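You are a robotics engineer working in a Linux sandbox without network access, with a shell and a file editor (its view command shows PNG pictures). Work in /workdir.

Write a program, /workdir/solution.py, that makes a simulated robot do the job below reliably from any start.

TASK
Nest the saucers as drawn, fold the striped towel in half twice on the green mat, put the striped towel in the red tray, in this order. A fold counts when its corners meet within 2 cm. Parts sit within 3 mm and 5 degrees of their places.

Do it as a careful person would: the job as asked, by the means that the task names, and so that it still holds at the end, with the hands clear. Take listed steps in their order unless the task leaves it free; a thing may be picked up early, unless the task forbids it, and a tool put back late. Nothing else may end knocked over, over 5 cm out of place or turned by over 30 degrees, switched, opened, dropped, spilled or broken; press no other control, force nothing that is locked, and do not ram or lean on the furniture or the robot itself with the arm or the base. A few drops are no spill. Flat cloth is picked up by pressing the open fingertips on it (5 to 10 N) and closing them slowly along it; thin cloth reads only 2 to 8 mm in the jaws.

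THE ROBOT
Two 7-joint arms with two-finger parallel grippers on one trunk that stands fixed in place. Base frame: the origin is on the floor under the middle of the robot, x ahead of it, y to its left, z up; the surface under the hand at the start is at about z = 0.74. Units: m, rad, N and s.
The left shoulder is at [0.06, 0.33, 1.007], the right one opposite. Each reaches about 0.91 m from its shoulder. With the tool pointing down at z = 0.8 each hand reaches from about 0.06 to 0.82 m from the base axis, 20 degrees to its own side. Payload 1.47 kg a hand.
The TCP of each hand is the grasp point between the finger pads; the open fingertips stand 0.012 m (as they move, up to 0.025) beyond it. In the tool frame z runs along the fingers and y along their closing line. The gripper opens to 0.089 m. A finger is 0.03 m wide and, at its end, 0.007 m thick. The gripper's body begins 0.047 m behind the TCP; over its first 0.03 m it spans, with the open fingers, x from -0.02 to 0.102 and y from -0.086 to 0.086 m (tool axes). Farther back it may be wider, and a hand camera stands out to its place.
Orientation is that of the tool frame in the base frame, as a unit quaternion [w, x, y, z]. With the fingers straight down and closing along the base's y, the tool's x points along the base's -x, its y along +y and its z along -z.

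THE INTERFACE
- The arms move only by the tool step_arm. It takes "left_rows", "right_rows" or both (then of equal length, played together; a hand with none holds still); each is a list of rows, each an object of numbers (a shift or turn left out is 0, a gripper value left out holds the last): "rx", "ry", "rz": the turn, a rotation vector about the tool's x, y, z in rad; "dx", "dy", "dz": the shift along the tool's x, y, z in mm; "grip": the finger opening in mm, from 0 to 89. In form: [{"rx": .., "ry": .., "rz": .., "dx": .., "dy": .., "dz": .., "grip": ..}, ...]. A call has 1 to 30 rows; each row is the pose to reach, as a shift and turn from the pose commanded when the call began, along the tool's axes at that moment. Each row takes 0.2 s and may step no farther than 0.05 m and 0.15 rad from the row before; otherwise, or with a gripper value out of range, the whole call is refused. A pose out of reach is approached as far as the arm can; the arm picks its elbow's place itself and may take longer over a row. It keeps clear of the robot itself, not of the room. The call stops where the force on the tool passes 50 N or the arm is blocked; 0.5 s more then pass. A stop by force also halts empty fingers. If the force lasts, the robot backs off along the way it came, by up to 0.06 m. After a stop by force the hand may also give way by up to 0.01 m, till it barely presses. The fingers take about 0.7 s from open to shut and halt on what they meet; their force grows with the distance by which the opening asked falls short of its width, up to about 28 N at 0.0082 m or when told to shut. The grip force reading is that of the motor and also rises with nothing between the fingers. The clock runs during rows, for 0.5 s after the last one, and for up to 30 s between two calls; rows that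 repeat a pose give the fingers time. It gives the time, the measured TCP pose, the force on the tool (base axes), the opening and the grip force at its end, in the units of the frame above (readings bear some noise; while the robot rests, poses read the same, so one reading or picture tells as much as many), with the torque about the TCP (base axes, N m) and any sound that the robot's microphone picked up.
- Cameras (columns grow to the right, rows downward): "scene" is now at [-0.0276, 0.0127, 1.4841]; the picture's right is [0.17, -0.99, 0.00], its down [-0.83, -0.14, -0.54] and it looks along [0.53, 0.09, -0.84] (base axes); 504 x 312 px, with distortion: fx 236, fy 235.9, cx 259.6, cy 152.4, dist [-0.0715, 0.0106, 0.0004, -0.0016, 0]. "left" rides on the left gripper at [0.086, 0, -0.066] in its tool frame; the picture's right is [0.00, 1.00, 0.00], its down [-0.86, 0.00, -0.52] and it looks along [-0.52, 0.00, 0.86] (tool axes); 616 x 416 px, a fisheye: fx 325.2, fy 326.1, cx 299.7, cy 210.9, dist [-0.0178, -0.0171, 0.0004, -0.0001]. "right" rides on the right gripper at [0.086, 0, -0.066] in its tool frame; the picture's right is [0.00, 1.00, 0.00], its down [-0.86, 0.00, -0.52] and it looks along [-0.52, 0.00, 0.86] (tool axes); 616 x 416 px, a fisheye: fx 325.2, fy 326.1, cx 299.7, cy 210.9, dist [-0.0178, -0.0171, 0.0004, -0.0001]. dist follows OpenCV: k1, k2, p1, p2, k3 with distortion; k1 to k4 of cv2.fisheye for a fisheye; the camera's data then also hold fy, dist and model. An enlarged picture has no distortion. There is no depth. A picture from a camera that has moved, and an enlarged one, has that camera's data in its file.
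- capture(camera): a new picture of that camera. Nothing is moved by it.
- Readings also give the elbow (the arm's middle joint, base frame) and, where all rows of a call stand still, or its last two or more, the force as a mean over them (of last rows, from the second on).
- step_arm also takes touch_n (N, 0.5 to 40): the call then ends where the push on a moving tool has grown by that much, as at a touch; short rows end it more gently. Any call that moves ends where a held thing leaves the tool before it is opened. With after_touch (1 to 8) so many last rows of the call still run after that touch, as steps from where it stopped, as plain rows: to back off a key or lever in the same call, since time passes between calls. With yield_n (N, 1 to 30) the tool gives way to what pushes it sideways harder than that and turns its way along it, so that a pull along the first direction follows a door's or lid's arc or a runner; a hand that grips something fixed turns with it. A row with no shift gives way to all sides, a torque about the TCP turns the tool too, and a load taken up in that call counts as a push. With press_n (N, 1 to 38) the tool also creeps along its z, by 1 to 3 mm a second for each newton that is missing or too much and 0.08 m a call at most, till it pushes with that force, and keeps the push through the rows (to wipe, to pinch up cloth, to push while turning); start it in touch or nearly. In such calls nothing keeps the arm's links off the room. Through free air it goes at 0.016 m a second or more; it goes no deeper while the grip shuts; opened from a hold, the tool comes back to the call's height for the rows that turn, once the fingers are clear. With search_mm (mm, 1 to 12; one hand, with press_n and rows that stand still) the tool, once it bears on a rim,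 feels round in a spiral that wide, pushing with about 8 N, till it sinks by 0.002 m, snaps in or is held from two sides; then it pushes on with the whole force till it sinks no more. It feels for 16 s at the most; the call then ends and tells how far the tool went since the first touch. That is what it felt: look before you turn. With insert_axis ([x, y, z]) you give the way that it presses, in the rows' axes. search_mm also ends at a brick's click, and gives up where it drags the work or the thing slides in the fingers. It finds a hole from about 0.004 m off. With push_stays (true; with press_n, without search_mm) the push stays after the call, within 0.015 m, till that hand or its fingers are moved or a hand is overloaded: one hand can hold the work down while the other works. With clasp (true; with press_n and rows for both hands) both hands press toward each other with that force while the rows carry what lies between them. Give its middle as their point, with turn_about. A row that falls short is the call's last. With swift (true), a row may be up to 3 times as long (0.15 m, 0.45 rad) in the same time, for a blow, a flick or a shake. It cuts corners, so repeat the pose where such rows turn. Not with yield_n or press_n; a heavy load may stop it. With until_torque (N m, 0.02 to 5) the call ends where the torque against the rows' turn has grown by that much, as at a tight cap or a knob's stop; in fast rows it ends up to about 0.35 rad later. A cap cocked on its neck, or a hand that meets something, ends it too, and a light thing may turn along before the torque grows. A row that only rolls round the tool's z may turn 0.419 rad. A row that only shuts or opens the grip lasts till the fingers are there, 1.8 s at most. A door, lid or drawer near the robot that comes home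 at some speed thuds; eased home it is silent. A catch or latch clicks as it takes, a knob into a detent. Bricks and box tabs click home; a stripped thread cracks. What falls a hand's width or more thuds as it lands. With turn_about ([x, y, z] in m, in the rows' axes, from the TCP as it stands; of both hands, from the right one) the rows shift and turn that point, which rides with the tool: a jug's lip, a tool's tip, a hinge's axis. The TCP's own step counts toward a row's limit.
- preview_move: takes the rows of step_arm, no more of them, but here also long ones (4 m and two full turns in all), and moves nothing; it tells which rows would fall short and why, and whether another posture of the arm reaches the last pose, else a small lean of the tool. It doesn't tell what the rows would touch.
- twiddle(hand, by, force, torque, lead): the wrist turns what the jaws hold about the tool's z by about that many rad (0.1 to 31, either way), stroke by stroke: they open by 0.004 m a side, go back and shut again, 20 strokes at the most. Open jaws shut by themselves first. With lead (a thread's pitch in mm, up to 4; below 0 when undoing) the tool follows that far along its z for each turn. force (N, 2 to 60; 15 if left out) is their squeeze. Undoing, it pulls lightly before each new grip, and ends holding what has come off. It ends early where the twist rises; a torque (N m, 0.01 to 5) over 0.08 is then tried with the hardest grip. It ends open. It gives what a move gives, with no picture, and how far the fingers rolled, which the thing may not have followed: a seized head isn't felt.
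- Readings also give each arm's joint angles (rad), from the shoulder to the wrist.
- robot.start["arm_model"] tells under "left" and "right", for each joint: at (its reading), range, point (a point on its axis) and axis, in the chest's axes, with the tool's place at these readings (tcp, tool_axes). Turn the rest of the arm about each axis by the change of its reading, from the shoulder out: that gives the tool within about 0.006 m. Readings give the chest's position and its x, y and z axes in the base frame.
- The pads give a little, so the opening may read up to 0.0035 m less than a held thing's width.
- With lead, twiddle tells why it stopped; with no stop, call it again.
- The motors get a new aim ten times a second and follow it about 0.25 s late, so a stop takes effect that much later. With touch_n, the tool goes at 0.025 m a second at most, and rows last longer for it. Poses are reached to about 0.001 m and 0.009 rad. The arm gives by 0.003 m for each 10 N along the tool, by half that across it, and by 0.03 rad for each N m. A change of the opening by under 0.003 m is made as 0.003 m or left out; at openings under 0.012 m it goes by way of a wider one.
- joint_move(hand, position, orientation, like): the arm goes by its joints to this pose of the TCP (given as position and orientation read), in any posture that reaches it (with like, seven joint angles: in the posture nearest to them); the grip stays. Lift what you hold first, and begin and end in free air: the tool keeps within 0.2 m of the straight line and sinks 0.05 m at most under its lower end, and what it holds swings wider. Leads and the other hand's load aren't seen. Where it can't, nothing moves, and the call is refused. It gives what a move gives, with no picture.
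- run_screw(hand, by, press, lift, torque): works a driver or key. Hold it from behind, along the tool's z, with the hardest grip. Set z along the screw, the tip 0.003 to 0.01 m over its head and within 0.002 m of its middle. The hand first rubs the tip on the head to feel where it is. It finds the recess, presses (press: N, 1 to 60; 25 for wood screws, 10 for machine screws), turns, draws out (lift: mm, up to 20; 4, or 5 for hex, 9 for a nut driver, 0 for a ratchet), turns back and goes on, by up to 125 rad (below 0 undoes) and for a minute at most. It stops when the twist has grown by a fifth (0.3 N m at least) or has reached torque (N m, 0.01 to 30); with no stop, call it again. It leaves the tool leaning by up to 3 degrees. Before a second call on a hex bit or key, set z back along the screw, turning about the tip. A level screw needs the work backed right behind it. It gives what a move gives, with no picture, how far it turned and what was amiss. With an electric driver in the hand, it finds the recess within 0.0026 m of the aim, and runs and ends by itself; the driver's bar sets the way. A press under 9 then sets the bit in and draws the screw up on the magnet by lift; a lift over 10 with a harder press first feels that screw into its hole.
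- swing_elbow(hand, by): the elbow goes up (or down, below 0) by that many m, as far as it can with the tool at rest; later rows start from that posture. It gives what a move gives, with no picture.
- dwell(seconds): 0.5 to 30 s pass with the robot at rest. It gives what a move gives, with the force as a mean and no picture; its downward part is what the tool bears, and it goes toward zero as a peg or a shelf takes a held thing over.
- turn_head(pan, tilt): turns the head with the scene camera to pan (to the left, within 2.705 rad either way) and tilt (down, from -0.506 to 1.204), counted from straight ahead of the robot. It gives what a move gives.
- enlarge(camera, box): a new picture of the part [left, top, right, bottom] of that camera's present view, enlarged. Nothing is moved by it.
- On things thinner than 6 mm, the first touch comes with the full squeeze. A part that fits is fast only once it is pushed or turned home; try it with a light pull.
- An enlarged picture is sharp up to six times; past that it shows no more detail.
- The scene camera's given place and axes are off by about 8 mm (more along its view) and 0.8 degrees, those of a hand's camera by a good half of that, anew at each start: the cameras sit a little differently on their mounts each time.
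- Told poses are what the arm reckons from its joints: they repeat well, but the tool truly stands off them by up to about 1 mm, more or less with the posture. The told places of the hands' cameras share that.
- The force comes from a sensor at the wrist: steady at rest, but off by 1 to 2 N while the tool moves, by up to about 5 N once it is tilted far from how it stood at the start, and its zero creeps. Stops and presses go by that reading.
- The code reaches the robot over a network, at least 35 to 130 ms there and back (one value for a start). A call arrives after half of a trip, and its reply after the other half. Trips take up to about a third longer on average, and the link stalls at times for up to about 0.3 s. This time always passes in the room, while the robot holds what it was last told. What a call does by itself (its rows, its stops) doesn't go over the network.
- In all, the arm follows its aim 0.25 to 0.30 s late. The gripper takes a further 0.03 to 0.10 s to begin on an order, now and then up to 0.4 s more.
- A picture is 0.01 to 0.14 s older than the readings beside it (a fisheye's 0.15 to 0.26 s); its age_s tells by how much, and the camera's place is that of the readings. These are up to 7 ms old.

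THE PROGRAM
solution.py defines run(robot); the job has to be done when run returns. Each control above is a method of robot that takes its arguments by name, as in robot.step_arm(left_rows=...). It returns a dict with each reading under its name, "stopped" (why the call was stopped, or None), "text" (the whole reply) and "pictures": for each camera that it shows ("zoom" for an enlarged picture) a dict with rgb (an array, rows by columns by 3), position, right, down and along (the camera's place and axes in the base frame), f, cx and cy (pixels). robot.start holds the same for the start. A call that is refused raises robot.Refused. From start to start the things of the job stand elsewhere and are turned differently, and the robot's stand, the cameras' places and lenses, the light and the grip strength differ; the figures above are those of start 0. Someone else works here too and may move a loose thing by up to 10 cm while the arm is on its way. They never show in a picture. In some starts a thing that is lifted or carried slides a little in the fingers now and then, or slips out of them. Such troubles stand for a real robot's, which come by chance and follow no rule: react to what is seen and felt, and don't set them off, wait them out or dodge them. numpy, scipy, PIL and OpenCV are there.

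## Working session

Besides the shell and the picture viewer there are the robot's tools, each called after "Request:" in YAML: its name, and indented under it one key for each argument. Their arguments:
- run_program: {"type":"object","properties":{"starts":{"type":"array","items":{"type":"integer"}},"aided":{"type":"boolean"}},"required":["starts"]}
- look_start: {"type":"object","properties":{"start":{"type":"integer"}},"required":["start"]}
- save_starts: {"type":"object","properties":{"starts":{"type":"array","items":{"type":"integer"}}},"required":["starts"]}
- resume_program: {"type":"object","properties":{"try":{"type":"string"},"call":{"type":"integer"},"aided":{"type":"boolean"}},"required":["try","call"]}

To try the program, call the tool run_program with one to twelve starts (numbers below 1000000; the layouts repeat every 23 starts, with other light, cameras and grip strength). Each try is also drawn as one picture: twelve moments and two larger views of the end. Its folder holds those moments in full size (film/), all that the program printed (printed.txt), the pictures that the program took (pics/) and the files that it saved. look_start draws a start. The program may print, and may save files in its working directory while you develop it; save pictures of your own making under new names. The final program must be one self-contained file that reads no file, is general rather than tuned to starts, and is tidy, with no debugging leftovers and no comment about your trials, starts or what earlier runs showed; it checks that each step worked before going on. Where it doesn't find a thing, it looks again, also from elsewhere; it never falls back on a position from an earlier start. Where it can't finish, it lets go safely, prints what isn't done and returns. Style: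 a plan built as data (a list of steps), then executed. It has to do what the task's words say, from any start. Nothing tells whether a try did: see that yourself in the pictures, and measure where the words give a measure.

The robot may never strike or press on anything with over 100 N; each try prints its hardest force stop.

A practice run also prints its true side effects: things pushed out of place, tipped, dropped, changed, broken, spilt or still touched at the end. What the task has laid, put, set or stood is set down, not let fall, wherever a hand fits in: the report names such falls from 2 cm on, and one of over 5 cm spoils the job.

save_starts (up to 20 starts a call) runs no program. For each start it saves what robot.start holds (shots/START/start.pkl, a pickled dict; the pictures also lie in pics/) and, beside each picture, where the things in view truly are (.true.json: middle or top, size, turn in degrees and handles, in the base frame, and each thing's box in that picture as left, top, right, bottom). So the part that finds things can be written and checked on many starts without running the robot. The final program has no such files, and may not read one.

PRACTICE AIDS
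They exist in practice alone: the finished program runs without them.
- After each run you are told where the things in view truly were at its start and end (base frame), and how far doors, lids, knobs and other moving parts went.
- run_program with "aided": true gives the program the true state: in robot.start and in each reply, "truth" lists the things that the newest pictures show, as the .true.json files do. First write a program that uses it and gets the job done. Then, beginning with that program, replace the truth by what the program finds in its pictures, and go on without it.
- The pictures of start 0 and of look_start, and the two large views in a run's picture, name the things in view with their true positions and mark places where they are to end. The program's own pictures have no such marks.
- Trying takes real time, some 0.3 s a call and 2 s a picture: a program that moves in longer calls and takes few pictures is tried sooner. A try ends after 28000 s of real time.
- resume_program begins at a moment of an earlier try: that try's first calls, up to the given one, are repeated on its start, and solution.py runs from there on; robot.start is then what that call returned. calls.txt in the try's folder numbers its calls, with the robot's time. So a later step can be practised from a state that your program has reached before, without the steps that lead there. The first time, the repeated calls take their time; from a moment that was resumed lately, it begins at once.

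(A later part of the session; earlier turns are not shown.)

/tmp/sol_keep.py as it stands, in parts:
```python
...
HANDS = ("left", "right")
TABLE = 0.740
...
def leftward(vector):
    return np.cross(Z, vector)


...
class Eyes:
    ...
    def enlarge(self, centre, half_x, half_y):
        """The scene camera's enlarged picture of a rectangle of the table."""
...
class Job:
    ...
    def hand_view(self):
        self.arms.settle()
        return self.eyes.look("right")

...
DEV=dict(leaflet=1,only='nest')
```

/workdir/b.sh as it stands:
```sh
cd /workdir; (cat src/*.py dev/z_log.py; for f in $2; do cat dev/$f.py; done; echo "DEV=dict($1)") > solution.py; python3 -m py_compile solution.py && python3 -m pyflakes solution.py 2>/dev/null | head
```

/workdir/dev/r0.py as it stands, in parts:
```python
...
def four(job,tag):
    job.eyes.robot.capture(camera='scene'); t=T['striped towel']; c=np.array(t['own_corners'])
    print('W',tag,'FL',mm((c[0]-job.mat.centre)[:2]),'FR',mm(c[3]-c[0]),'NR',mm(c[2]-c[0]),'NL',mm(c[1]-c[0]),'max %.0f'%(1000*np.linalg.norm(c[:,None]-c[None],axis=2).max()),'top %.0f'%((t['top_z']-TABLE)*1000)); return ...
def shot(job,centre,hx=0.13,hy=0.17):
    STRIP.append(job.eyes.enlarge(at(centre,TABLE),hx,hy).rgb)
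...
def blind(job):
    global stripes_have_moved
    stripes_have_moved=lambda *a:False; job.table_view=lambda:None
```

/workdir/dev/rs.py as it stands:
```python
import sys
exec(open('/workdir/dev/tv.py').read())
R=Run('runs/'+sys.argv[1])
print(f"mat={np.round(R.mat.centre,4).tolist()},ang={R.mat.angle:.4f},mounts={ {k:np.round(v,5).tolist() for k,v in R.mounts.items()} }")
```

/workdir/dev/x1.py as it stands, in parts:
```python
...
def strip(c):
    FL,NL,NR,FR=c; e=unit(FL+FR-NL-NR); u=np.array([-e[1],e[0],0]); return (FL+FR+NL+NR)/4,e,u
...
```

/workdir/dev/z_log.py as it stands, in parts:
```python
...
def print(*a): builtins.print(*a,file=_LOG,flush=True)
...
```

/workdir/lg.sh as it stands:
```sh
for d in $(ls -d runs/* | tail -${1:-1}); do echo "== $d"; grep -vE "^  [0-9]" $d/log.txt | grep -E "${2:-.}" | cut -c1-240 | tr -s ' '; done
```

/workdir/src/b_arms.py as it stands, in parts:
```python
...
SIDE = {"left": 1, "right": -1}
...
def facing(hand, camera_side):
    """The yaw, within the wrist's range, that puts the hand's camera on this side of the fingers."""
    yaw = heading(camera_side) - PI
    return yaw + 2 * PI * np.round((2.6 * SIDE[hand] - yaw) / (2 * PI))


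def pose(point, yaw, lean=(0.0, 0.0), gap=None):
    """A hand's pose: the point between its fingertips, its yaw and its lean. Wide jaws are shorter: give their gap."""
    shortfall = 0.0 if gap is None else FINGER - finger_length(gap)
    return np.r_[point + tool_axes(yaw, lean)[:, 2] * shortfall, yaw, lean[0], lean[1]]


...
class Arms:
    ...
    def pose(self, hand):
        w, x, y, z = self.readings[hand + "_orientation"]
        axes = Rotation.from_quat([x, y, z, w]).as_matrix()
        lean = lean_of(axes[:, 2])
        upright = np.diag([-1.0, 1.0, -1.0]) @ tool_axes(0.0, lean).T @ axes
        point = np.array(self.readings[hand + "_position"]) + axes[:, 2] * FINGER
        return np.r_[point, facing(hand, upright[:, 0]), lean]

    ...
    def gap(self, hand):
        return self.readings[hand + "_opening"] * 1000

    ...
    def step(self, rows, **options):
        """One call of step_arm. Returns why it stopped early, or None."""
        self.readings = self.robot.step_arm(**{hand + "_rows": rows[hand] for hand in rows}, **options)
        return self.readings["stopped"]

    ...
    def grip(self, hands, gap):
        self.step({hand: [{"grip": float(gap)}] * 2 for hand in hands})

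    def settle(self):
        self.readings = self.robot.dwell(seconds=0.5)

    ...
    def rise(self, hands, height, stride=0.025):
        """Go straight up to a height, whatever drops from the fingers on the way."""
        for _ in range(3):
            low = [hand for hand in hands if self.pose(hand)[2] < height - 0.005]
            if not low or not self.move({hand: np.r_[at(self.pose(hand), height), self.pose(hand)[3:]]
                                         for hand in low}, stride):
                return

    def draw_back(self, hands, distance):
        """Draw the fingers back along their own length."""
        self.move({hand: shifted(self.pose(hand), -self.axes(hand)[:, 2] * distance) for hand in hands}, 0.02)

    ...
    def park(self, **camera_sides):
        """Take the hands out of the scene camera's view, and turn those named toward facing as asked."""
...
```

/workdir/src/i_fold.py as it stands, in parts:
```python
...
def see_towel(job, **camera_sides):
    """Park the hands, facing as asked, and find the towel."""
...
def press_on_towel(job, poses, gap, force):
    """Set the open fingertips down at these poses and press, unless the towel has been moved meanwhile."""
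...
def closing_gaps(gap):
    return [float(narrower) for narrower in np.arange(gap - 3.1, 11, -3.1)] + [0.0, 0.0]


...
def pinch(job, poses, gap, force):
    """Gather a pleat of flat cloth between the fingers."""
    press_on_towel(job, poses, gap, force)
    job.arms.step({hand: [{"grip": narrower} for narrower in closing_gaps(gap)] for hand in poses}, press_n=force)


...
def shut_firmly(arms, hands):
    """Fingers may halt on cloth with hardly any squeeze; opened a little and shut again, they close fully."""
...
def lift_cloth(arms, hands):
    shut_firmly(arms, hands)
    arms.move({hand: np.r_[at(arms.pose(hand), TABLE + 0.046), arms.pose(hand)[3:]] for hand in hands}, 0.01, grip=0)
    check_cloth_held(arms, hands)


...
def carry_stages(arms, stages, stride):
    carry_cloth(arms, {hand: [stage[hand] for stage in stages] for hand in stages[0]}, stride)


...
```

```bash
cd /workdir; cat dev/p3.py dev/p1.py; ls runs | tail -8; ls runs/116_start2 runs/116_start2/pics; cat runs/116_start2/calls.txt | tail -50; cat runs/116_start2/log.txt
```

```text
def fold_mid(job):
    a=job.arms; t=see_towel(job,left=Y,right=-Y); four(job,'start')
    ahead=level(t.far_right-t.near_right); left=leftward(ahead); g=DEV.get('g',86); pl=g/2000
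    yaws={'left':facing('left',left),'right':facing('right',-left)}
    P={'right':(t.far_right+t.near_right)/2+left*DEV.get('po',0.02),'left':(t.far_left+t.near_left)/2-left*DEV.get('pi',0.025)}
    pinch(job,{h:pose(P[h]+Z*0.002,yaws[h]) for h in HANDS},g,DEV.get('F',8)); s=st(a); lift_cloth(a,HANDS); four(job,'lifted '+s+' > '+st(a)); STRIP.append(job.hand_view().rgb)
    def stg(x,h,lean): return {k:pose(P[k]+ahead*x+Z*h,yaws[k],ahead*lean) for k in HANDS}
    L=0.15-pl; ln=DEV.get('lean',0.6)
    go(job,[stg(0,0.1,0),stg(0.04,L+0.025,0),stg(0.09,L+0.025,0)],0.015); four(job,'hanging'); STRIP.append(job.hand_view().rgb)
    go(job,[stg(0.08,L,0),stg(0.06-L,0.012,ln)],0.012); four(job,'laid')
    a.grip(HANDS,20); a.draw_back(HANDS,0.07); t=see_towel(job,left=X); four(job,'released'); shot(job,t.centre)
def main(job):
    try: fold_mid(job)
    except Trouble as t: print('W',t)
110_start2
111_start16
112_start10
113_start10
114_start10
115_start10
116_start16
116_start2
runs/116_start2:
calls.txt
film
film.png
log.txt
pics
printed.txt
solution.py
strip.png
truth.jsonl

runs/116_start2/pics:
000_left.json
000_left.png
000_right.json
000_right.png
000_scene.json
000_scene.png
005_scene.json
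005_scene.png
007_scene.json
007_scene.png
008_zoom.json
008_zoom.png
011_right.json
011_right.png
015_right.json
015_right.png
020_right.json
020_right.png
024_right.json
024_right.png
028_zoom.json
028_zoom.png
032_zoom.json
032_zoom.png
041_zoom.json
041_zoom.png
045_zoom.json
045_zoom.png
055_zoom.json
055_zoom.png
058_zoom.json
058_zoom.png
068_zoom.json
068_zoom.png
069_zoom.json
069_zoom.png
073_zoom.json
073_zoom.png
081_scene.json
081_scene.png
093_zoom.json
093_zoom.png
094_zoom.json
094_zoom.png
098_zoom.json
098_zoom.png
106_scene.json
106_scene.png
118_zoom.json
118_zoom.png
119_zoom.json
119_zoom.png
48 81.5 s step_arm
49 83.1 s step_arm
50 84.2 s step_arm
51 85.2 s step_arm
52 87.0 s step_arm
53 90.2 s step_arm
54 91.6 s joint_move
55 91.7 s enlarge
56 91.8 s enlarge
57 96.5 s step_arm
58 98.3 s step_arm
59 98.3 s enlarge
60 100.4 s step_arm
61 102.0 s step_arm
62 105.6 s step_arm
63 106.7 s dwell
64 108.3 s step_arm
65 108.4 s capture
66 113.4 s step_arm
67 119.2 s step_arm
68 120.4 s step_arm
69 121.8 s step_arm
70 123.2 s step_arm
71 124.7 s step_arm
72 129.9 s step_arm
73 133.9 s step_arm
74 135.2 s joint_move
75 135.3 s enlarge
76 135.5 s enlarge
77 138.9 s step_arm
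78 139.9 s step_arm
79 140.1 s enlarge
80 141.8 s step_arm
81 143.3 s step_arm
82 155.6 s step_arm
83 156.6 s dwell
84 159.2 s step_arm
85 160.8 s step_arm
86 160.8 s capture
87 163.9 s step_arm
88 170.8 s step_arm
89 172.0 s step_arm
90 173.5 s step_arm
91 174.7 s step_arm
92 176.3 s step_arm
93 180.4 s step_arm
94 184.2 s joint_move
95 188.0 s joint_move
96 188.1 s enlarge
97 188.2 s enlarge
STEP 0 survey the table t=0
  1 t4.4 left [0.4002, 0.4998, 1.0042] F [0.2, 0.0, 0.0] op 0.0887 0.1 j [-0.03, -0.457] 
  2 t7.6 right [0.4001, -0.5002, 1.0038] F [-0.5, -0.2, -0.1] op 0.0887 0.1 j [-0.065, -0.45] 
  8 t13.6 right [0.4913, -0.0315, 0.9819] F [0.2, 0.1, -0.4] op 0.0887 0.1 j [0.808, 2.318] 
  11 t17.9 right [0.47, -0.0321, 0.9843] F [0.0, -0.1, -0.1] op 0.0887 0.0 j [1.026, 0.764] 
  14 t23.9 right [0.5176, -0.0317, 0.9261] F [-0.5, -0.4, 0.1] op 0.0887 0.0 j [1.323, -1.658] 
  15 t24.7 right [0.5197, -0.0314, 0.9237] F [-0.4, 0.1, -0.4] op 0.0887 0.0 j [1.335, -1.775] 
  18 t28.5 right [0.4899, -0.0322, 0.9845] F [-0.1, -0.1, -0.2] op 0.0887 0.0 j [1.26, -0.667] 
C mat [474,99] [-1.3 -0.7] {'right': array([ 0.3, -3.5, -6.5, -0.5, -0.1, -0.5]), 'scene': array([  2. ,   2.2, -25.5,  -0.7,  -0.2,  -0. ])}
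STEP 20 fake t=30
STEP 20 spread the towel on the mat t=30
  21 t33.1 left [0.3997, 0.4999, 1.0037] F [-0.3, -0.6, -0.1] op 0.0887 0.0 j [-0.23, -1.965] 
  21 t33.1 right [0.3982, -0.4994, 1.0044] F [-0.5, 0.8, 0.2] op 0.0887 0.0 j [2.1, -1.314] 
  22 t36.5 right [0.3983, -0.4994, 1.0042] F [0.1, -0.2, -0.5] op 0.0887 0.0 j [-0.049, -2.021] 
W 23 at [-71,337] rot 10 edges [299,268,303,312] true [296,388,299,342]
  24 t42.2 right [0.3962, 0.2981, 0.8183] F [-0.2, -0.2, -0.2] op 0.0887 0.0 j [0.569, -0.33] 
  25 t44.0 right [0.3966, 0.2994, 0.7845] F [0.0, -0.3, -0.2] op 0.0887 0.0 j [0.55, -0.318] 
  27 t45.1 right [0.3979, 0.299, 0.7618] F [0.0, -1.0, 2.6] op 0.0887 0.4 j [0.538, -0.312] 
  28 t46.7 right [0.3974, 0.2995, 0.7607] F [-1.6, -1.2, 5.0] op 0.0893 0.1 j [0.539, -0.318] 
  29 t49.7 right [0.4511, 0.0768, 0.7531] F [0.0, 1.3, 3.7] op 0.0893 0.9 j [0.616, -0.386] 
  30 t52.3 right [0.4504, -0.1057, 0.7533] F [0.4, 2.0, 4.4] op 0.0893 0.6 j [0.663, -0.679] 
  31 t54.1 right [0.4503, -0.1068, 0.8922] F [-0.2, -0.2, -0.5] op 0.0887 0.1 j [0.89, -1.016] 
  32 t57.6 right [0.4014, -0.4995, 1.0052] F [0.0, -0.1, -0.2] op 0.0887 0.1 j [0.188, -2.086] 
W 33 at [-57,14] rot 17 edges [273,365,298,422] true [258,402,290,423]
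  34 t61.8 left [0.4489, 0.2908, 0.8269] F [0.2, 0.0, 0.1] op 0.0195 0.1 j [0.105, -1.148] 
  34 t61.8 right [0.5583, -0.0439, 0.8255] F [-0.1, 0.2, -0.2] op 0.0195 0.1 j [0.625, -1.1] 
  35 t63.6 left [0.4487, 0.2903, 0.7977] F [0.1, -0.3, 0.1] op 0.0195 0.1 j [0.105, -1.152] 
  35 t63.6 right [0.5589, -0.0428, 0.7975] F [-0.3, -0.3, 0.0] op 0.0195 0.0 j [0.595, -1.075] 
  37 t64.7 left [0.4492, 0.2912, 0.7702] F [0.0, -0.2, 0.1] op 0.0195 0.0 j [0.098, -1.122] 
  37 t64.7 right [0.5598, -0.0428, 0.7699] F [0.0, 0.1, -0.3] op 0.0195 0.1 j [0.564, -1.047] 
  38 t66.3 left [0.4494, 0.2911, 0.7669] F [-0.8, 0.5, 4.7] op 0.0195 0.2 j [0.096, -1.117] 
  38 t66.3 right [0.5593, -0.0424, 0.7664] F [-1.6, -1.3, 5.0] op 0.0195 0.1 j [0.559, -1.042] 
  39 t68.9 left [0.5558, 0.25, 0.7664] F [-1.3, 0.8, 3.9] op 0.0201 0.1 j [0.15, -1.332] 
  39 t68.9 right [0.5578, -0.0993, 0.7664] F [-0.1, 2.5, 6.1] op 0.0195 0.0 j [0.508, -0.857] 
  40 t70.5 left [0.6106, 0.2491, 0.7665] F [-2.4, -0.2, 5.5] op 0.0201 0.4 j [0.147, -1.351] 
  40 t70.5 right [0.6085, -0.1036, 0.766] F [-2.0, -0.4, 5.3] op 0.0201 0.1 j [0.48, -0.92] 
  41 t72.3 left [0.6092, 0.2499, 0.8914] F [0.2, -0.2, 0.2] op 0.0195 0.0 j [0.18, -1.382] 
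  41 t72.3 right [0.608, -0.1041, 0.8903] F [-0.3, -0.3, -0.3] op 0.0195 0.1 j [0.555, -0.988] 
  42 t73.7 left [0.6092, 0.3896, 0.9319] F [0.1, -0.6, -0.1] op 0.0195 0.0 j [0.108, -1.665] 
  42 t73.7 right [0.6065, -0.2431, 0.9318] F [-0.2, 0.0, -0.3] op 0.0195 0.1 j [0.539, -1.281] 
  43 t76.1 left [0.3995, 0.4999, 1.003] F [0.2, 0.3, -0.2] op 0.0195 0.0 j [-0.075, -2.011] 
  43 t76.1 right [0.3995, -0.4999, 1.005] F [-0.4, 0.2, -0.3] op 0.0195 0.0 j [0.209, -2.1] 
W 44 at [34,2] rot -0 edges [301,412,303,416] true [298,418,296,423]
  45 t79.4 left [0.3593, 0.2467, 0.8266] F [0.3, 0.2, -0.1] op 0.0195 0.1 j [0.36, -1.424] 
  45 t79.4 right [0.3601, -0.096, 0.8254] F [-0.3, 0.1, -0.3] op 0.0195 0.1 j [1.162, -1.014] 
  46 t80.4 left [0.3593, 0.2468, 0.7981] F [0.1, 0.1, 0.2] op 0.0195 0.0 j [0.374, -1.4] 
  46 t80.4 right [0.3576, -0.0967, 0.7969] F [-0.1, -0.1, -0.2] op 0.0195 0.0 j [1.176, -0.813] 
  48 t81.5 left [0.3584, 0.2464, 0.7697] F [0.4, -0.3, 0.3] op 0.0195 0.1 j [0.384, -1.361] 
  48 t81.5 right [0.3576, -0.0953, 0.7703] F [0.1, -0.2, -0.2] op 0.0195 0.0 j [0.998, -0.595] 
  49 t83.1 left [0.3593, 0.2466, 0.7669] F [0.2, 0.6, 3.0] op 0.0195 0.7 j [0.384, -1.351] 
  49 t83.1 right [0.3582, -0.0953, 0.7666] F [-0.2, -1.2, 3.8] op 0.0195 0.5 j [0.972, -0.576] 
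  50 t84.2 left [0.3434, 0.2492, 0.7665] F [1.8, -2.2, 3.7] op 0.0201 0.1 j [0.382, -1.386] 
  50 t84.2 right [0.343, -0.1002, 0.7662] F [1.2, 2.2, 3.2] op 0.0201 0.0 j [1.035, -0.618] 
  51 t85.2 left [0.3259, 0.2503, 0.7666] F [1.7, -2.4, 3.5] op 0.0195 0.0 j [0.38, -1.393] 
  51 t85.2 right [0.326, -0.101, 0.7662] F [1.8, 2.4, 3.7] op 0.0201 0.0 j [1.108, -0.654] 
  52 t87.0 left [0.3237, 0.2512, 0.8917] F [0.3, 0.0, 0.1] op 0.0195 0.0 j [0.281, -1.438] 
  52 t87.0 right [0.3241, -0.1028, 0.8916] F [0.2, -0.2, -0.4] op 0.0195 0.0 j [0.901, -1.229] 
  53 t90.2 left [0.4007, 0.5005, 1.004] F [0.1, -0.3, 0.5] op 0.0195 0.1 j [-0.234, -2.339] 
  53 t90.2 right [0.4003, -0.5008, 1.0048] F [0.0, -0.3, -0.3] op 0.0195 0.1 j [0.445, -0.604] 
  54 t91.6 right [0.3999, -0.501, 1.0049] F [0.0, -0.3, -0.2] op 0.0195 0.0 j [-0.047, -0.452] 
W 55 at [5,2] rot 0 edges [302,413,305,418] true [299,420,298,422]
STEP 55 fold the towel once t=92
  57 t96.5 left [0.3259, 0.076, 0.8243] F [0.3, -0.1, 0.2] op 0.0437 0.0 j [0.325, -2.407] 
  57 t96.5 right [0.585, 0.0773, 0.8248] F [-0.7, -0.2, -0.3] op 0.0437 0.1 j [0.377, 0.819] 
  58 t98.3 left [0.3252, 0.075, 0.7952] F [0.2, -0.2, 0.4] op 0.0437 0.0 j [0.328, -2.367] 
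  58 t98.3 right [0.5825, 0.0765, 0.7945] F [-0.1, -0.1, -0.2] op 0.0437 0.0 j [0.368, 0.82] 
  60 t100.4 left [0.3251, 0.074, 0.7692] F [0.2, -0.1, 0.2] op 0.0437 0.1 j [0.318, -2.327] 
  60 t100.4 right [0.5838, 0.0783, 0.7687] F [-0.3, -0.1, -0.2] op 0.0437 0.0 j [0.372, 0.846] 
  61 t102.0 left [0.326, 0.0739, 0.7654] F [-1.2, 0.8, 4.3] op 0.044 0.6 j [0.314, -2.316] 
  61 t102.0 right [0.5846, 0.0786, 0.7647] F [-1.8, -0.8, 6.7] op 0.044 0.6 j [0.37, 0.848] 
  62 t105.6 left [0.3268, 0.0731, 0.7662] F [0.0, -0.8, 5.7] op 0.0025 21.5 j [0.316, -2.321] 
  62 t105.6 right [0.5855, 0.078, 0.7656] F [-1.1, -1.8, 6.0] op 0.0025 21.7 j [0.372, 0.838] 
  64 t108.3 left [0.3253, 0.0743, 0.8078] F [0.4, -0.3, -0.1] op 0.0025 21.9 j [0.335, -2.395] 
  64 t108.3 right [0.5841, 0.0772, 0.8052] F [0.4, -0.6, -0.7] op 0.0025 21.6 j [0.382, 0.827] 
W lifted 2.5/22 2.5/22 [151,187][-147,182][-143,-186][153,-178]
  66 t113.4 left [0.3213, -0.0778, 0.9852] F [0.0, -0.2, 0.3] op 0.0025 22.1 j [0.461, -2.128] 
  66 t113.4 right [0.5779, -0.0762, 0.9857] F [-0.4, -0.2, -0.4] op 0.0025 21.6 j [0.393, 0.552] 
  67 t119.2 left [0.3206, 0.1397, 0.7702] F [1.7, -0.2, 0.0] op 0.0025 21.8 j [-1.18, -3.061] 
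  67 t119.2 right [0.5732, 0.1411, 0.771] F [-2.0, 0.0, 0.1] op 0.0025 21.9 j [0.166, 1.166] 
  68 t120.4 left [0.3196, 0.1393, 0.7703] F [0.1, -0.2, -0.2] op 0.0245 0.0 j [-1.171, -3.058] 
  68 t120.4 right [0.5732, 0.1416, 0.7717] F [0.2, -0.4, 0.5] op 0.0245 0.1 j [0.166, 1.164] 
  69 t121.8 left [0.3197, 0.1611, 0.8375] F [0.0, -0.2, -0.3] op 0.0245 0.2 j [-0.691, -2.693] 
  69 t121.8 right [0.5502, 0.1612, 0.8346] F [-0.4, -0.2, -0.4] op 0.0245 0.0 j [0.173, 1.162] 
  70 t123.2 left [0.32, 0.1609, 0.8928] F [0.2, -0.1, -0.4] op 0.0245 0.1 j [-0.579, -2.606] 
  70 t123.2 right [0.5495, 0.1611, 0.8917] F [-0.1, -0.2, -0.1] op 0.0245 0.3 j [0.164, 1.138] 
  71 t124.7 left [0.3188, 0.3007, 0.9324] F [0.1, -0.3, 0.0] op 0.0245 0.1 j [-0.731, -2.843] 
  71 t124.7 right [0.5505, 0.0206, 0.9318] F [-0.2, -0.2, 0.1] op 0.0245 0.1 j [0.157, 1.103] 
  72 t129.9 left [0.3659, 0.4157, 0.974] F [0.1, 0.0, 0.0] op 0.0245 0.0 j [-0.304, -0.689] 
  72 t129.9 right [0.4642, -0.2779, 0.9731] F [-0.3, 0.1, -0.3] op 0.0245 0.0 j [-0.103, 1.243] 
  73 t133.9 left [0.3997, 0.4995, 1.0042] F [0.3, -0.3, 0.1] op 0.0245 0.1 j [-0.045, 1.121] 
  73 t133.9 right [0.4005, -0.5007, 1.0046] F [0.1, -0.4, -0.4] op 0.0245 0.0 j [-0.407, 1.232] 
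  74 t135.2 right [0.4003, -0.5002, 1.0047] F [0.2, -0.2, -0.3] op 0.0245 0.0 j [-0.007, 1.107] 
W 75 at [2,-29] rot 3 edges [303,211,300,208] F[-2,2] N[-3,-1]
STEP 75 fold the towel again t=135
  77 t138.9 left [0.4486, 0.1247, 0.8146] F [0.0, 0.0, 0.1] op 0.0865 0.1 j [0.508, 2.203] 
  77 t138.9 right [0.4579, -0.0395, 0.8153] F [-0.6, 0.0, -0.3] op 0.0856 0.1 j [0.567, 2.368] 
  78 t139.9 left [0.4488, 0.1244, 0.7853] F [0.4, 0.0, 0.4] op 0.0865 0.0 j [0.478, 2.231] 
  78 t139.9 right [0.4573, -0.0401, 0.7853] F [-0.1, -0.2, 0.1] op 0.0856 0.1 j [0.524, 2.41] 
  80 t141.8 left [0.4476, 0.1245, 0.7592] F [-0.2, 0.1, 1.1] op 0.0856 0.1 j [0.436, 2.285] 
  80 t141.8 right [0.4572, -0.0396, 0.7584] F [0.0, 0.2, 0.0] op 0.0856 0.1 j [0.48, 2.445] 
  81 t143.3 left [0.4483, 0.1243, 0.7546] F [-1.6, 1.1, 7.3] op 0.0871 3.6 j [0.426, 2.29] 
  81 t143.3 right [0.4576, -0.0393, 0.7545] F [-1.7, -2.7, 7.9] op 0.0871 3.1 j [0.473, 2.447] 
  82 t155.6 left [0.4495, 0.1228, 0.7673] F [-0.4, 0.2, 7.9] op 0.0065 7.1 j [0.436, 2.272] 
  82 t155.6 right [0.4577, -0.038, 0.7671] F [-2.4, -0.1, 8.2] op 0.0115 22.3 j [0.485, 2.429] 
  84 t159.2 left [0.4495, 0.1223, 0.7688] F [0.4, -0.6, 0.5] op 0.0053 22.2 j [0.438, 2.271] 
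  85 t160.8 left [0.4477, 0.1235, 0.8046] F [0.3, -0.8, 0.2] op 0.0053 22.0 j [0.48, 2.201] 
  85 t160.8 right [0.4567, -0.0398, 0.8059] F [-0.2, 0.6, -0.2] op 0.0115 22.3 j [0.527, 2.374] 
W lifted 5.3/22 11.5/22 [111,-94][-104,-84][-104,-88][103,-95]
  87 t163.9 left [0.5395, 0.1272, 0.8962] F [0.3, -0.7, 0.0] op 0.0053 22.1 j [0.442, 2.093] 
  87 t163.9 right [0.546, -0.0361, 0.8957] F [0.1, 0.2, -0.2] op 0.0115 22.2 j [0.497, 2.246] 
  88 t170.8 left [0.3872, 0.1225, 0.773] F [1.6, -1.0, 3.3] op 0.0047 21.8 j [-0.897, 2.023] 
  88 t170.8 right [0.3965, -0.0424, 0.7723] F [-0.2, 0.4, 0.1] op 0.0112 21.7 j [-0.998, 2.304] 
  89 t172.0 left [0.3873, 0.1224, 0.7714] F [0.1, 0.1, 0.1] op 0.0195 0.3 j [-0.89, 2.023] 
  89 t172.0 right [0.3966, -0.0423, 0.7723] F [0.0, -0.3, 0.2] op 0.0205 0.1 j [-0.998, 2.304] 
  90 t173.5 left [0.3476, 0.1211, 0.8292] F [0.0, -0.2, -0.2] op 0.0195 0.5 j [-1.58, 1.874] 
  90 t173.5 right [0.3569, -0.0439, 0.8301] F [-0.5, -0.4, -0.3] op 0.0205 0.0 j [-1.489, 2.267] 
  91 t174.7 left [0.3474, 0.1209, 0.8893] F [0.4, 0.1, -0.5] op 0.0195 0.0 j [-1.897, 1.873] 
  91 t174.7 right [0.3573, -0.0441, 0.89] F [-0.1, -0.6, 0.1] op 0.0205 0.1 j [-1.819, 2.183] 
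  92 t176.3 left [0.3522, 0.2597, 0.9326] F [0.0, 0.2, -0.1] op 0.0195 0.1 j [-2.353, 1.347] 
  92 t176.3 right [0.3573, -0.1833, 0.9299] F [-0.4, -0.2, -0.5] op 0.0205 0.2 j [-2.239, 1.611] 
  93 t180.4 left [0.3999, 0.4998, 1.0041] F [0.3, 0.1, 0.0] op 0.0195 0.1 j [-2.655, -0.623] 
  93 t180.4 right [0.3992, -0.5003, 1.0046] F [0.0, -0.2, -0.4] op 0.0205 0.0 j [-2.66, 0.911] 
  94 t184.2 left [0.4006, 0.4997, 1.0043] F [0.3, -0.2, 0.0] op 0.0195 0.0 j [-0.047, -0.443] 
  95 t188.0 right [0.3994, -0.5002, 1.0047] F [-0.2, -0.4, -0.4] op 0.0205 0.1 j [-0.003, 1.075] 
W 96 at [-67,55] rot 7 edges [134,219,194,181] FR[-43,-40,-2] NR[-41,-28,-6] NL[-57,6,-6] max 59
fold the towel again: the second fold does not lie right
Not done: fold the towel again; put the towel in the tray
END max 59 FR[40,-43,-2] NR[28,-41,-6] NL[-6,-57,-6] outline [-368,-255,14][-369,-471,9][-185,-413,7][-248,-244,7]
```

```bash
cd /workdir; python3 mont.py 500 2 runs/116_start2/pics/{093_zoom,106_scene,118_zoom,098_zoom}.png; ls runs/116_start2/film; cat mont.py
```

```text
00_0s.png
01_9s.png
02_24s.png
03_36s.png
04_58s.png
05_69s.png
06_87s.png
07_102s.png
08_119s.png
09_139s.png
10_171s.png
11_188s.png
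import sys,cv2,numpy as np
w=int(sys.argv[1]); cols=int(sys.argv[2]); ims=[]
for f in sys.argv[3:]:
    i=cv2.imread(f); h=int(w*416/616); s=min(w/i.shape[1],h/i.shape[0]); i=cv2.resize(i,None,fx=s,fy=s,interpolation=cv2.INTER_AREA); o=np.zeros((h,w,3),np.uint8); o[:i.shape[0],:i.shape[1]]=i[:h,:w]; ims.append(o)
ims+=[ims[0]*0]*(-len(ims)%cols)
cv2.imwrite('v_a.png',np.vstack([np.hstack(ims[i:i+cols]) for i in range(0,len(ims),cols)]))
```

View /workdir/v_a.png

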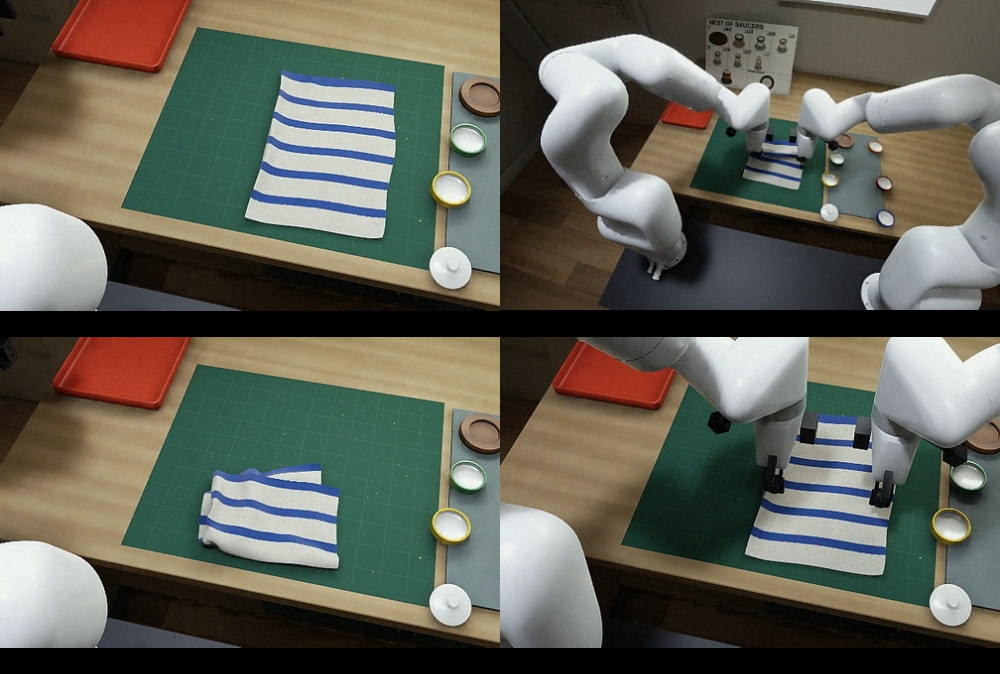

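```bash
cd /workdir; cat > dev/p1.py <<'E'
def zoom(job,h='right'):
    job.arms.settle(); p=job.eyes.robot.enlarge(camera=h,box=[170,170,430,365])['pictures']['zoom']; STRIP.append(np.asarray(p['rgb']))
def main(job):
    a=job.arms; t=see_towel(job,left=Y,right=-Y); four(job,'start')
    ahead=t.ahead; left=leftward(ahead); g=DEV.get('g',86)
    holds={"left":(t.far_left+t.near_left)/2-left*0.025,"right":(t.far_right+t.near_right)/2+left*0.02}
    def line(f,h,lean): return {k:pose(holds[k]+ahead*f+Z*h,facing(k,left*SIDE[k]),ahead*lean) for k in HANDS}
    press_on_towel(job,line(0,0.002,0),g,8); zoom(job)
    gs=closing_gaps(g)
    for part in np.array_split(gs,5):
        a.step({h:[{'grip':float(n)} for n in part] for h in HANDS},press_n=8); zoom(job); print('W',st(a))
    lift_cloth(a,HANDS); zoom(job); four(job,'lifted '+st(a))
    carry_stages(a,[line(0,0.1,0),line(0.04,0.132,0),line(0.09,0.132,0)],0.015); four(job,'hanging'); STRIP.append(job.hand_view().rgb)
E
python3 dev/rs.py 116_start2 > dev/m2.txt; sh b.sh "$(cat dev/m2.txt)" "r0 p1"; cat ss.py
```

```text
import sys,glob,cv2,numpy as np
rows=[]
for d in sorted(glob.glob('runs/*'))[-int(sys.argv[1]):]:
    i=cv2.imread(d+'/strip.png'); h=i.shape[1]*3//4; r=np.hstack([i[k:k+h] for k in range(0,i.shape[0],h)][int(sys.argv[2]) if len(sys.argv)>2 else 0:]); cv2.putText(r,d[5:],(4,16),0,0.5,(0,255,255),1); rows.append(r)
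W=max(r.shape[1] for r in rows); cv2.imwrite('v_a.png',np.vstack([np.pad(r,((0,0),(0,W-r.shape[1]),(0,0))) for r in rows]))
```

Request:
resume_program:
  try: "116_start2"
  call: 75
  aided: true

```text
start 2: the program ran to its end; ended at 178 s after 35 calls; force stops 0; side effects: brush towel is still touched; picture: runs/117_start2/film.png
truly, at the start (base frame, m): blue mixing saucer middle [0.295, -0.347, 0.755], turned -71.0 degrees; green mixing saucer middle [0.503, -0.18, 0.755], turned 83.0 degrees; yellow mixing saucer middle [0.405, -0.156, 0.755], turned 110.0 degrees; orange mixing saucer middle [0.593, -0.335, 0.755], turned 157.0 degrees; red mixing saucer middle [0.43, -0.354, 0.755], turned -104.0 degrees; saucer lid middle [0.279, -0.161, 0.759], turned 6.0 degrees; striped towel middle [0.371, 0.467, 0.732], its own corners [[0.49, 0.613, 0.635], [0.198, 0.625, 0.682], [0.258, 0.246, 0.742], [0.553, 0.295, 0.744]], 86% lying open; green mat top [0.475, 0.1, 0.74], turned -90.0 degrees; linen tray top [0.675, 0.475, 0.744], turned -90.0 degrees; saucer board middle [0.475, -0.255, 0.743], turned -90.0 degrees; saucer stand middle [0.605, -0.207, 0.753], turned -90.0 degrees; red tray middle [0.675, 0.475, 0.752], turned -90.0 degrees
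truly, at the end (base frame, m): blue mixing saucer middle [0.295, -0.347, 0.755], turned -71.0 degrees; green mixing saucer middle [0.503, -0.18, 0.755], turned 83.0 degrees; yellow mixing saucer middle [0.405, -0.156, 0.755], turned 110.0 degrees; orange mixing saucer middle [0.593, -0.335, 0.755], turned 157.0 degrees; red mixing saucer middle [0.43, -0.354, 0.755], turned -104.0 degrees; saucer lid middle [0.279, -0.161, 0.759], turned 6.0 degrees; striped towel middle [0.534, 0.06, 0.817], its own corners [[0.583, -0.001, 0.741], [0.483, 0.016, 0.741], [0.517, -0.051, 0.757], [0.526, -0.051, 0.766]], 13% lying open; green mat top [0.475, 0.1, 0.74], turned -90.0 degrees; linen tray top [0.675, 0.475, 0.744], turned -90.0 degrees; saucer stand middle [0.605, -0.207, 0.753], turned -90.0 degrees; saucer board middle [0.475, -0.255, 0.743], turned -90.0 degrees; red tray middle [0.675, 0.475, 0.752], turned -90.0 degrees; saucer leaflet middle [0.929, 0.265, 0.873], turned -90.0 degrees
```

```bash
cd /workdir; sh lg.sh 1 "^(W|CRASH)"; cat > gs.py <<'E'
import sys,glob,cv2,numpy as np
# gs.py N cols : strips of the last N runs, tiled in a grid
t=[]
for d in sorted(glob.glob('runs/*'))[-int(sys.argv[1]):]:
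    i=cv2.imread(d+'/strip.png'); h=i.shape[1]*3//4; t+=[i[k:k+h] for k in range(0,i.shape[0],h)]
c=int(sys.argv[2]); t+=[t[0]*0]*(-len(t)%c)
cv2.imwrite('v_a.png',np.vstack([np.hstack(t[i:i+c]) for i in range(0,len(t),c)]))
E
python3 gs.py 1 3
```

```text
== runs/117_start2
W 3 at [2,-30] rot 2 edges [304,211,302,210] F[-3,-4] N[-4,-3]
W start FL [133,-151] FR [-3,-4,5] NR [-301,-10,3] NL [-297,-7,0] max 301 top 15
W 68.5/4 68.5/5
W 52.4/2 50.5/1
W 36.3/2 36.9/2
W 21.1/2 20.8/2
W 5.3/16 10.9/19
W lifted 5.3/15 10.9/20 FL [93,-141] FR [-15,-15,4] NR [-220,-16,3] NL [-219,-10,0] max 221 top 74
W hanging FL [109,-100] FR [-58,-50,26] NR [-67,-50,16] NL [-100,17,0] max 101 top 163
```

View /workdir/v_a.png

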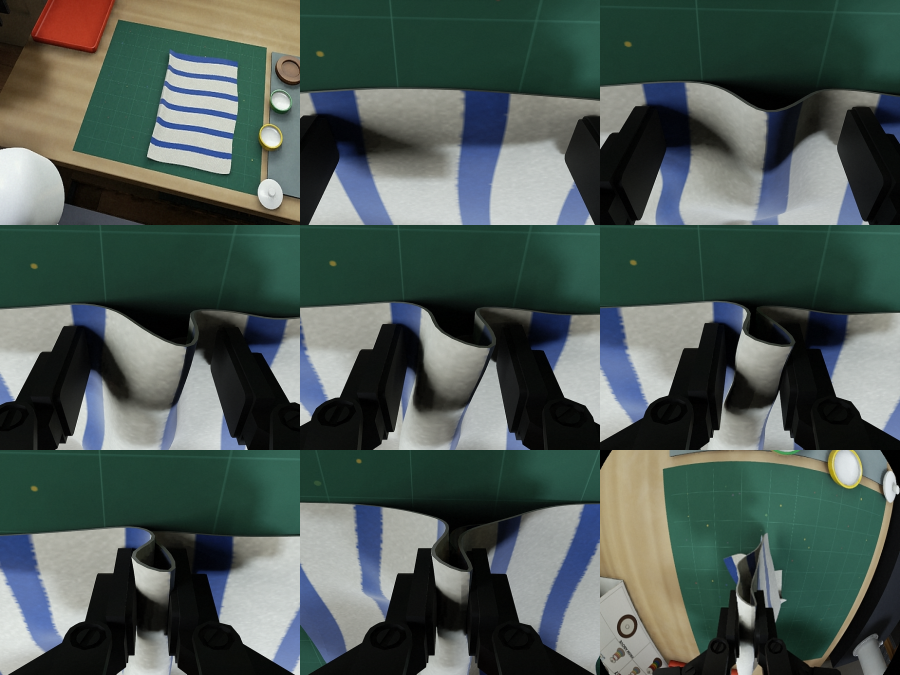

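```bash
cd /workdir; cat > dev/p1.py <<'E'
def zoom(job,h='right'):
    job.arms.settle(); p=job.eyes.robot.enlarge(camera=h,box=[170,170,430,365])['pictures']['zoom']; STRIP.append(np.asarray(p['rgb']))
def main(job):
    a=job.arms; t=see_towel(job,left=Y,right=-Y); four(job,'start'); blind(job)
    ahead=t.ahead; left=leftward(ahead)
    for g,F,po,dx in DEV['tr']:
        holds={"left":(t.far_left+t.near_left)/2-left*0.025,"right":(t.far_right+t.near_right)/2+left*po}
        def line(f,h,lean): return {k:pose(holds[k]+ahead*f+Z*h,facing(k,left*SIDE[k]),ahead*lean) for k in HANDS}
        pinch(job,line(dx,0.002,0),g,F); s=st(a); shut_firmly(a,HANDS); s+=' > '+st(a); zoom(job)
        if max(a.gap(h) for h in HANDS)>6.5:
            for k in range(2):
                a.step({h:[{'grip':x} for x in (22.,22.,0.,0.)] for h in HANDS}); a.settle(); s+=' >> '+st(a)
        a.step({h:[{'grip':float(x)} for x in np.arange(15,g+1,6)]+[{'grip':float(g)}] for h in HANDS},press_n=F)
        a.rise(HANDS,TABLE+0.04); four(job,f'{g} {F} {po} {dx}: '+s)
E
sh b.sh "$(cat dev/m2.txt),tr=[(72,8,.02,0),(60,8,.02,0),(86,8,.02,0),(86,8,.035,0),(86,8,.02,0.008),(86,8,.02,-0.008)]" "r0 p1"
```

```text
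(no output)
```

Request:
resume_program:
  try: "116_start2"
  call: 75
  aided: true

```text
start 2: the program ran to its end; ended at 337 s after 79 calls; force stops 0; side effects: none; picture: runs/118_start2/film.png
truly, at the start (base frame, m): blue mixing saucer middle [0.295, -0.347, 0.755], turned -71.0 degrees; green mixing saucer middle [0.503, -0.18, 0.755], turned 83.0 degrees; yellow mixing saucer middle [0.405, -0.156, 0.755], turned 110.0 degrees; orange mixing saucer middle [0.593, -0.335, 0.755], turned 157.0 degrees; red mixing saucer middle [0.43, -0.354, 0.755], turned -104.0 degrees; saucer lid middle [0.279, -0.161, 0.759], turned 6.0 degrees; striped towel middle [0.371, 0.467, 0.732], its own corners [[0.49, 0.613, 0.635], [0.198, 0.625, 0.682], [0.258, 0.246, 0.742], [0.553, 0.295, 0.744]], 86% lying open; green mat top [0.475, 0.1, 0.74], turned -90.0 degrees; linen tray top [0.675, 0.475, 0.744], turned -90.0 degrees; saucer board middle [0.475, -0.255, 0.743], turned -90.0 degrees; saucer stand middle [0.605, -0.207, 0.753], turned -90.0 degrees; red tray middle [0.675, 0.475, 0.752], turned -90.0 degrees
truly, at the end (base frame, m): blue mixing saucer middle [0.295, -0.347, 0.755], turned -71.0 degrees; green mixing saucer middle [0.503, -0.18, 0.755], turned 83.0 degrees; yellow mixing saucer middle [0.405, -0.156, 0.755], turned 110.0 degrees; orange mixing saucer middle [0.593, -0.335, 0.755], turned 157.0 degrees; red mixing saucer middle [0.43, -0.354, 0.755], turned -104.0 degrees; saucer lid middle [0.279, -0.161, 0.759], turned 6.0 degrees; striped towel middle [0.461, 0.05, 0.743], its own corners [[0.62, -0.035, 0.741], [0.328, -0.048, 0.741], [0.332, -0.067, 0.743], [0.59, -0.06, 0.744]], 53% lying open; green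 mat top [0.475, 0.1, 0.74], turned -90.0 degrees; linen tray top [0.675, 0.475, 0.744], turned -90.0 degrees; saucer board middle [0.475, -0.255, 0.743], turned -90.0 degrees; saucer stand middle [0.605, -0.207, 0.753], turned -90.0 degrees; red tray middle [0.675, 0.475, 0.752], turned -90.0 degrees
```

```bash
cd /workdir; sh lg.sh 1 "^(W|CRASH)"; python3 gs.py 1 4
```

```text
== runs/118_start2
W 3 at [2,-30] rot 2 edges [306,211,302,210] F[-3,-4] N[-4,-3]
W start FL [133,-151] FR [-3,-4,5] NR [-301,-10,3] NL [-297,-7,0] max 301 top 15
W 72 8 0.02 0: 5.9/6 4.7/4 > 3.7/22 4.0/14 FL [145,-140] FR [-19,-15,4] NR [-304,-16,3] NL [-300,-10,0] max 304 top 22
W 60 8 0.02 0: 3.7/22 4.7/3 > 3.7/22 3.7/22 FL [148,-132] FR [-22,-19,3] NR [-298,-28,2] NL [-298,-20,0] max 299 top 24
W 86 8 0.02 0: 4.0/22 4.3/7 > 4.0/22 3.7/22 FL [147,-131] FR [-20,-20,3] NR [-302,-25,3] NL [-298,-17,0] max 303 top 25
W 86 8 0.035 0: 5.9/8 4.3/6 > 4.3/15 3.7/22 FL [146,-133] FR [-20,-20,3] NR [-301,-24,3] NL [-298,-14,0] max 302 top 21
W 86 8 0.02 0.008: 4.0/7 3.7/22 > 3.7/17 3.7/22 FL [153,-130] FR [-21,-22,3] NR [-301,-28,2] NL [-296,-17,0] max 302 top 20
W 86 8 0.02 -0.008: 11.2/22 4.3/22 > 11.2/22 4.3/22 >> 9.9/21 4.0/21 >> 9.9/21 4.7/5 FL [146,-134] FR [-30,-25,3] NR [-288,-32,2] NL [-292,-13,0] max 292 top 21
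```

View /workdir/v_a.png

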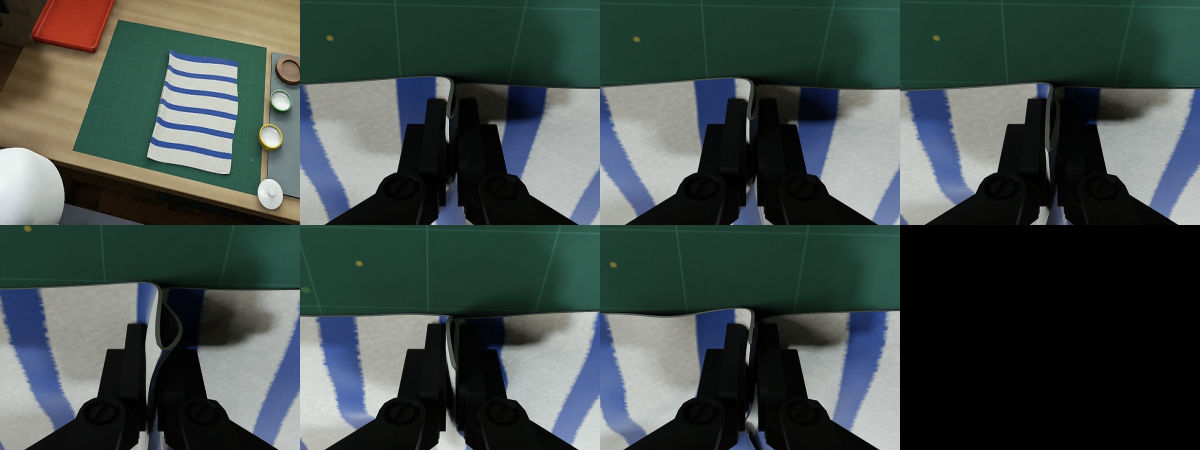

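```bash
cd /workdir; cat > dev/p1.py <<'E'
def zoom(job,h='right'):
    job.arms.settle(); p=job.eyes.robot.enlarge(camera=h,box=[170,170,430,365])['pictures']['zoom']; STRIP.append(np.asarray(p['rgb']))
def main(job):
    a=job.arms; t=see_towel(job,left=Y,right=-Y); four(job,'start'); blind(job)
    ahead=t.ahead; left=leftward(ahead); g=DEV['g']; L=0.15-g/2000
    holds={"left":(t.far_left+t.near_left)/2-left*0.025,"right":(t.far_right+t.near_right)/2+left*DEV.get('po',0.02)}
    def line(f,h,lean): return {k:pose(holds[k]+ahead*f+Z*h,facing(k,left*SIDE[k]),ahead*lean) for k in HANDS}
    pinch(job,line(0,0.002,0),g,DEV.get('F',8)); s=st(a); lift_cloth(a,HANDS); zoom(job); four(job,'lifted '+s+' > '+st(a))
    carry_stages(a,[line(0,0.1,0),line(0.04,L+0.025,0),line(0.09,L+0.025,0)],0.015); four(job,'hanging'); STRIP.append(job.hand_view().rgb)
    carry_stages(a,[line(0.08,L,0),line(0.06-L,0.012,0.6)],0.012); four(job,'laid')
    a.grip(HANDS,20); a.draw_back(HANDS,0.07); a.park(left=X); c=four(job,'released'); shot(job,c[0]+[-0.07,0.1,0])
E
sh b.sh "$(cat dev/m2.txt),g=64" "r0 p1"
```

```text
(no output)
```

Request:
resume_program:
  try: "116_start2"
  call: 75
  aided: true

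```text
start 2: the program ran to its end; ended at 188 s after 29 calls; force stops 0; side effects: none; picture: runs/119_start2/film.png
truly, at the start (base frame, m): blue mixing saucer middle [0.295, -0.347, 0.755], turned -71.0 degrees; green mixing saucer middle [0.503, -0.18, 0.755], turned 83.0 degrees; yellow mixing saucer middle [0.405, -0.156, 0.755], turned 110.0 degrees; orange mixing saucer middle [0.593, -0.335, 0.755], turned 157.0 degrees; red mixing saucer middle [0.43, -0.354, 0.755], turned -104.0 degrees; saucer lid middle [0.279, -0.161, 0.759], turned 6.0 degrees; striped towel middle [0.371, 0.467, 0.732], its own corners [[0.49, 0.613, 0.635], [0.198, 0.625, 0.682], [0.258, 0.246, 0.742], [0.553, 0.295, 0.744]], 86% lying open; green mat top [0.475, 0.1, 0.74], turned -90.0 degrees; linen tray top [0.675, 0.475, 0.744], turned -90.0 degrees; saucer board middle [0.475, -0.255, 0.743], turned -90.0 degrees; saucer stand middle [0.605, -0.207, 0.753], turned -90.0 degrees; red tray middle [0.675, 0.475, 0.752], turned -90.0 degrees
truly, at the end (base frame, m): blue mixing saucer middle [0.295, -0.347, 0.755], turned -71.0 degrees; green mixing saucer middle [0.503, -0.18, 0.755], turned 83.0 degrees; yellow mixing saucer middle [0.405, -0.156, 0.755], turned 110.0 degrees; orange mixing saucer middle [0.593, -0.335, 0.755], turned 157.0 degrees; red mixing saucer middle [0.43, -0.354, 0.755], turned -104.0 degrees; saucer lid middle [0.279, -0.161, 0.759], turned 6.0 degrees; striped towel middle [0.449, 0.043, 0.747], its own corners [[0.53, -0.041, 0.741], [0.519, -0.046, 0.742], [0.512, -0.061, 0.741], [0.514, -0.064, 0.75]], 28% lying open; green mat top [0.475, 0.1, 0.74], turned -90.0 degrees; linen tray top [0.675, 0.475, 0.744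], turned -90.0 degrees; saucer board middle [0.475, -0.255, 0.743], turned -90.0 degrees; red tray middle [0.675, 0.475, 0.752], turned -90.0 degrees; saucer stand middle [0.605, -0.207, 0.753], turned -90.0 degrees
```

```bash
cd /workdir; sh lg.sh 1 "^(W|CRASH)"; python3 gs.py 1 4
```

```text
== runs/119_start2
W 3 at [2,-30] rot 2 edges [306,211,302,210] F[-3,-4] N[-4,-3]
W start FL [133,-151] FR [-3,-4,5] NR [-301,-10,3] NL [-297,-7,0] max 301 top 15
W lifted 10.5/21 10.9/20 > 9.6/20 4.0/5 FL [115,-146] FR [-26,-14,3] NR [-234,-20,3] NL [-237,-12,0] max 237 top 67
W hanging FL [54,-142] FR [37,-17,26] NR [19,-13,24] NL [20,-9,20] max 48 top 168
W laid FL [56,-140] FR [-16,-23,10] NR [-18,-20,0] NL [-11,-5,1] max 30 top 31
W released FL [56,-140] FR [-16,-23,9] NR [-18,-20,0] NL [-11,-5,1] max 29 top 22
```

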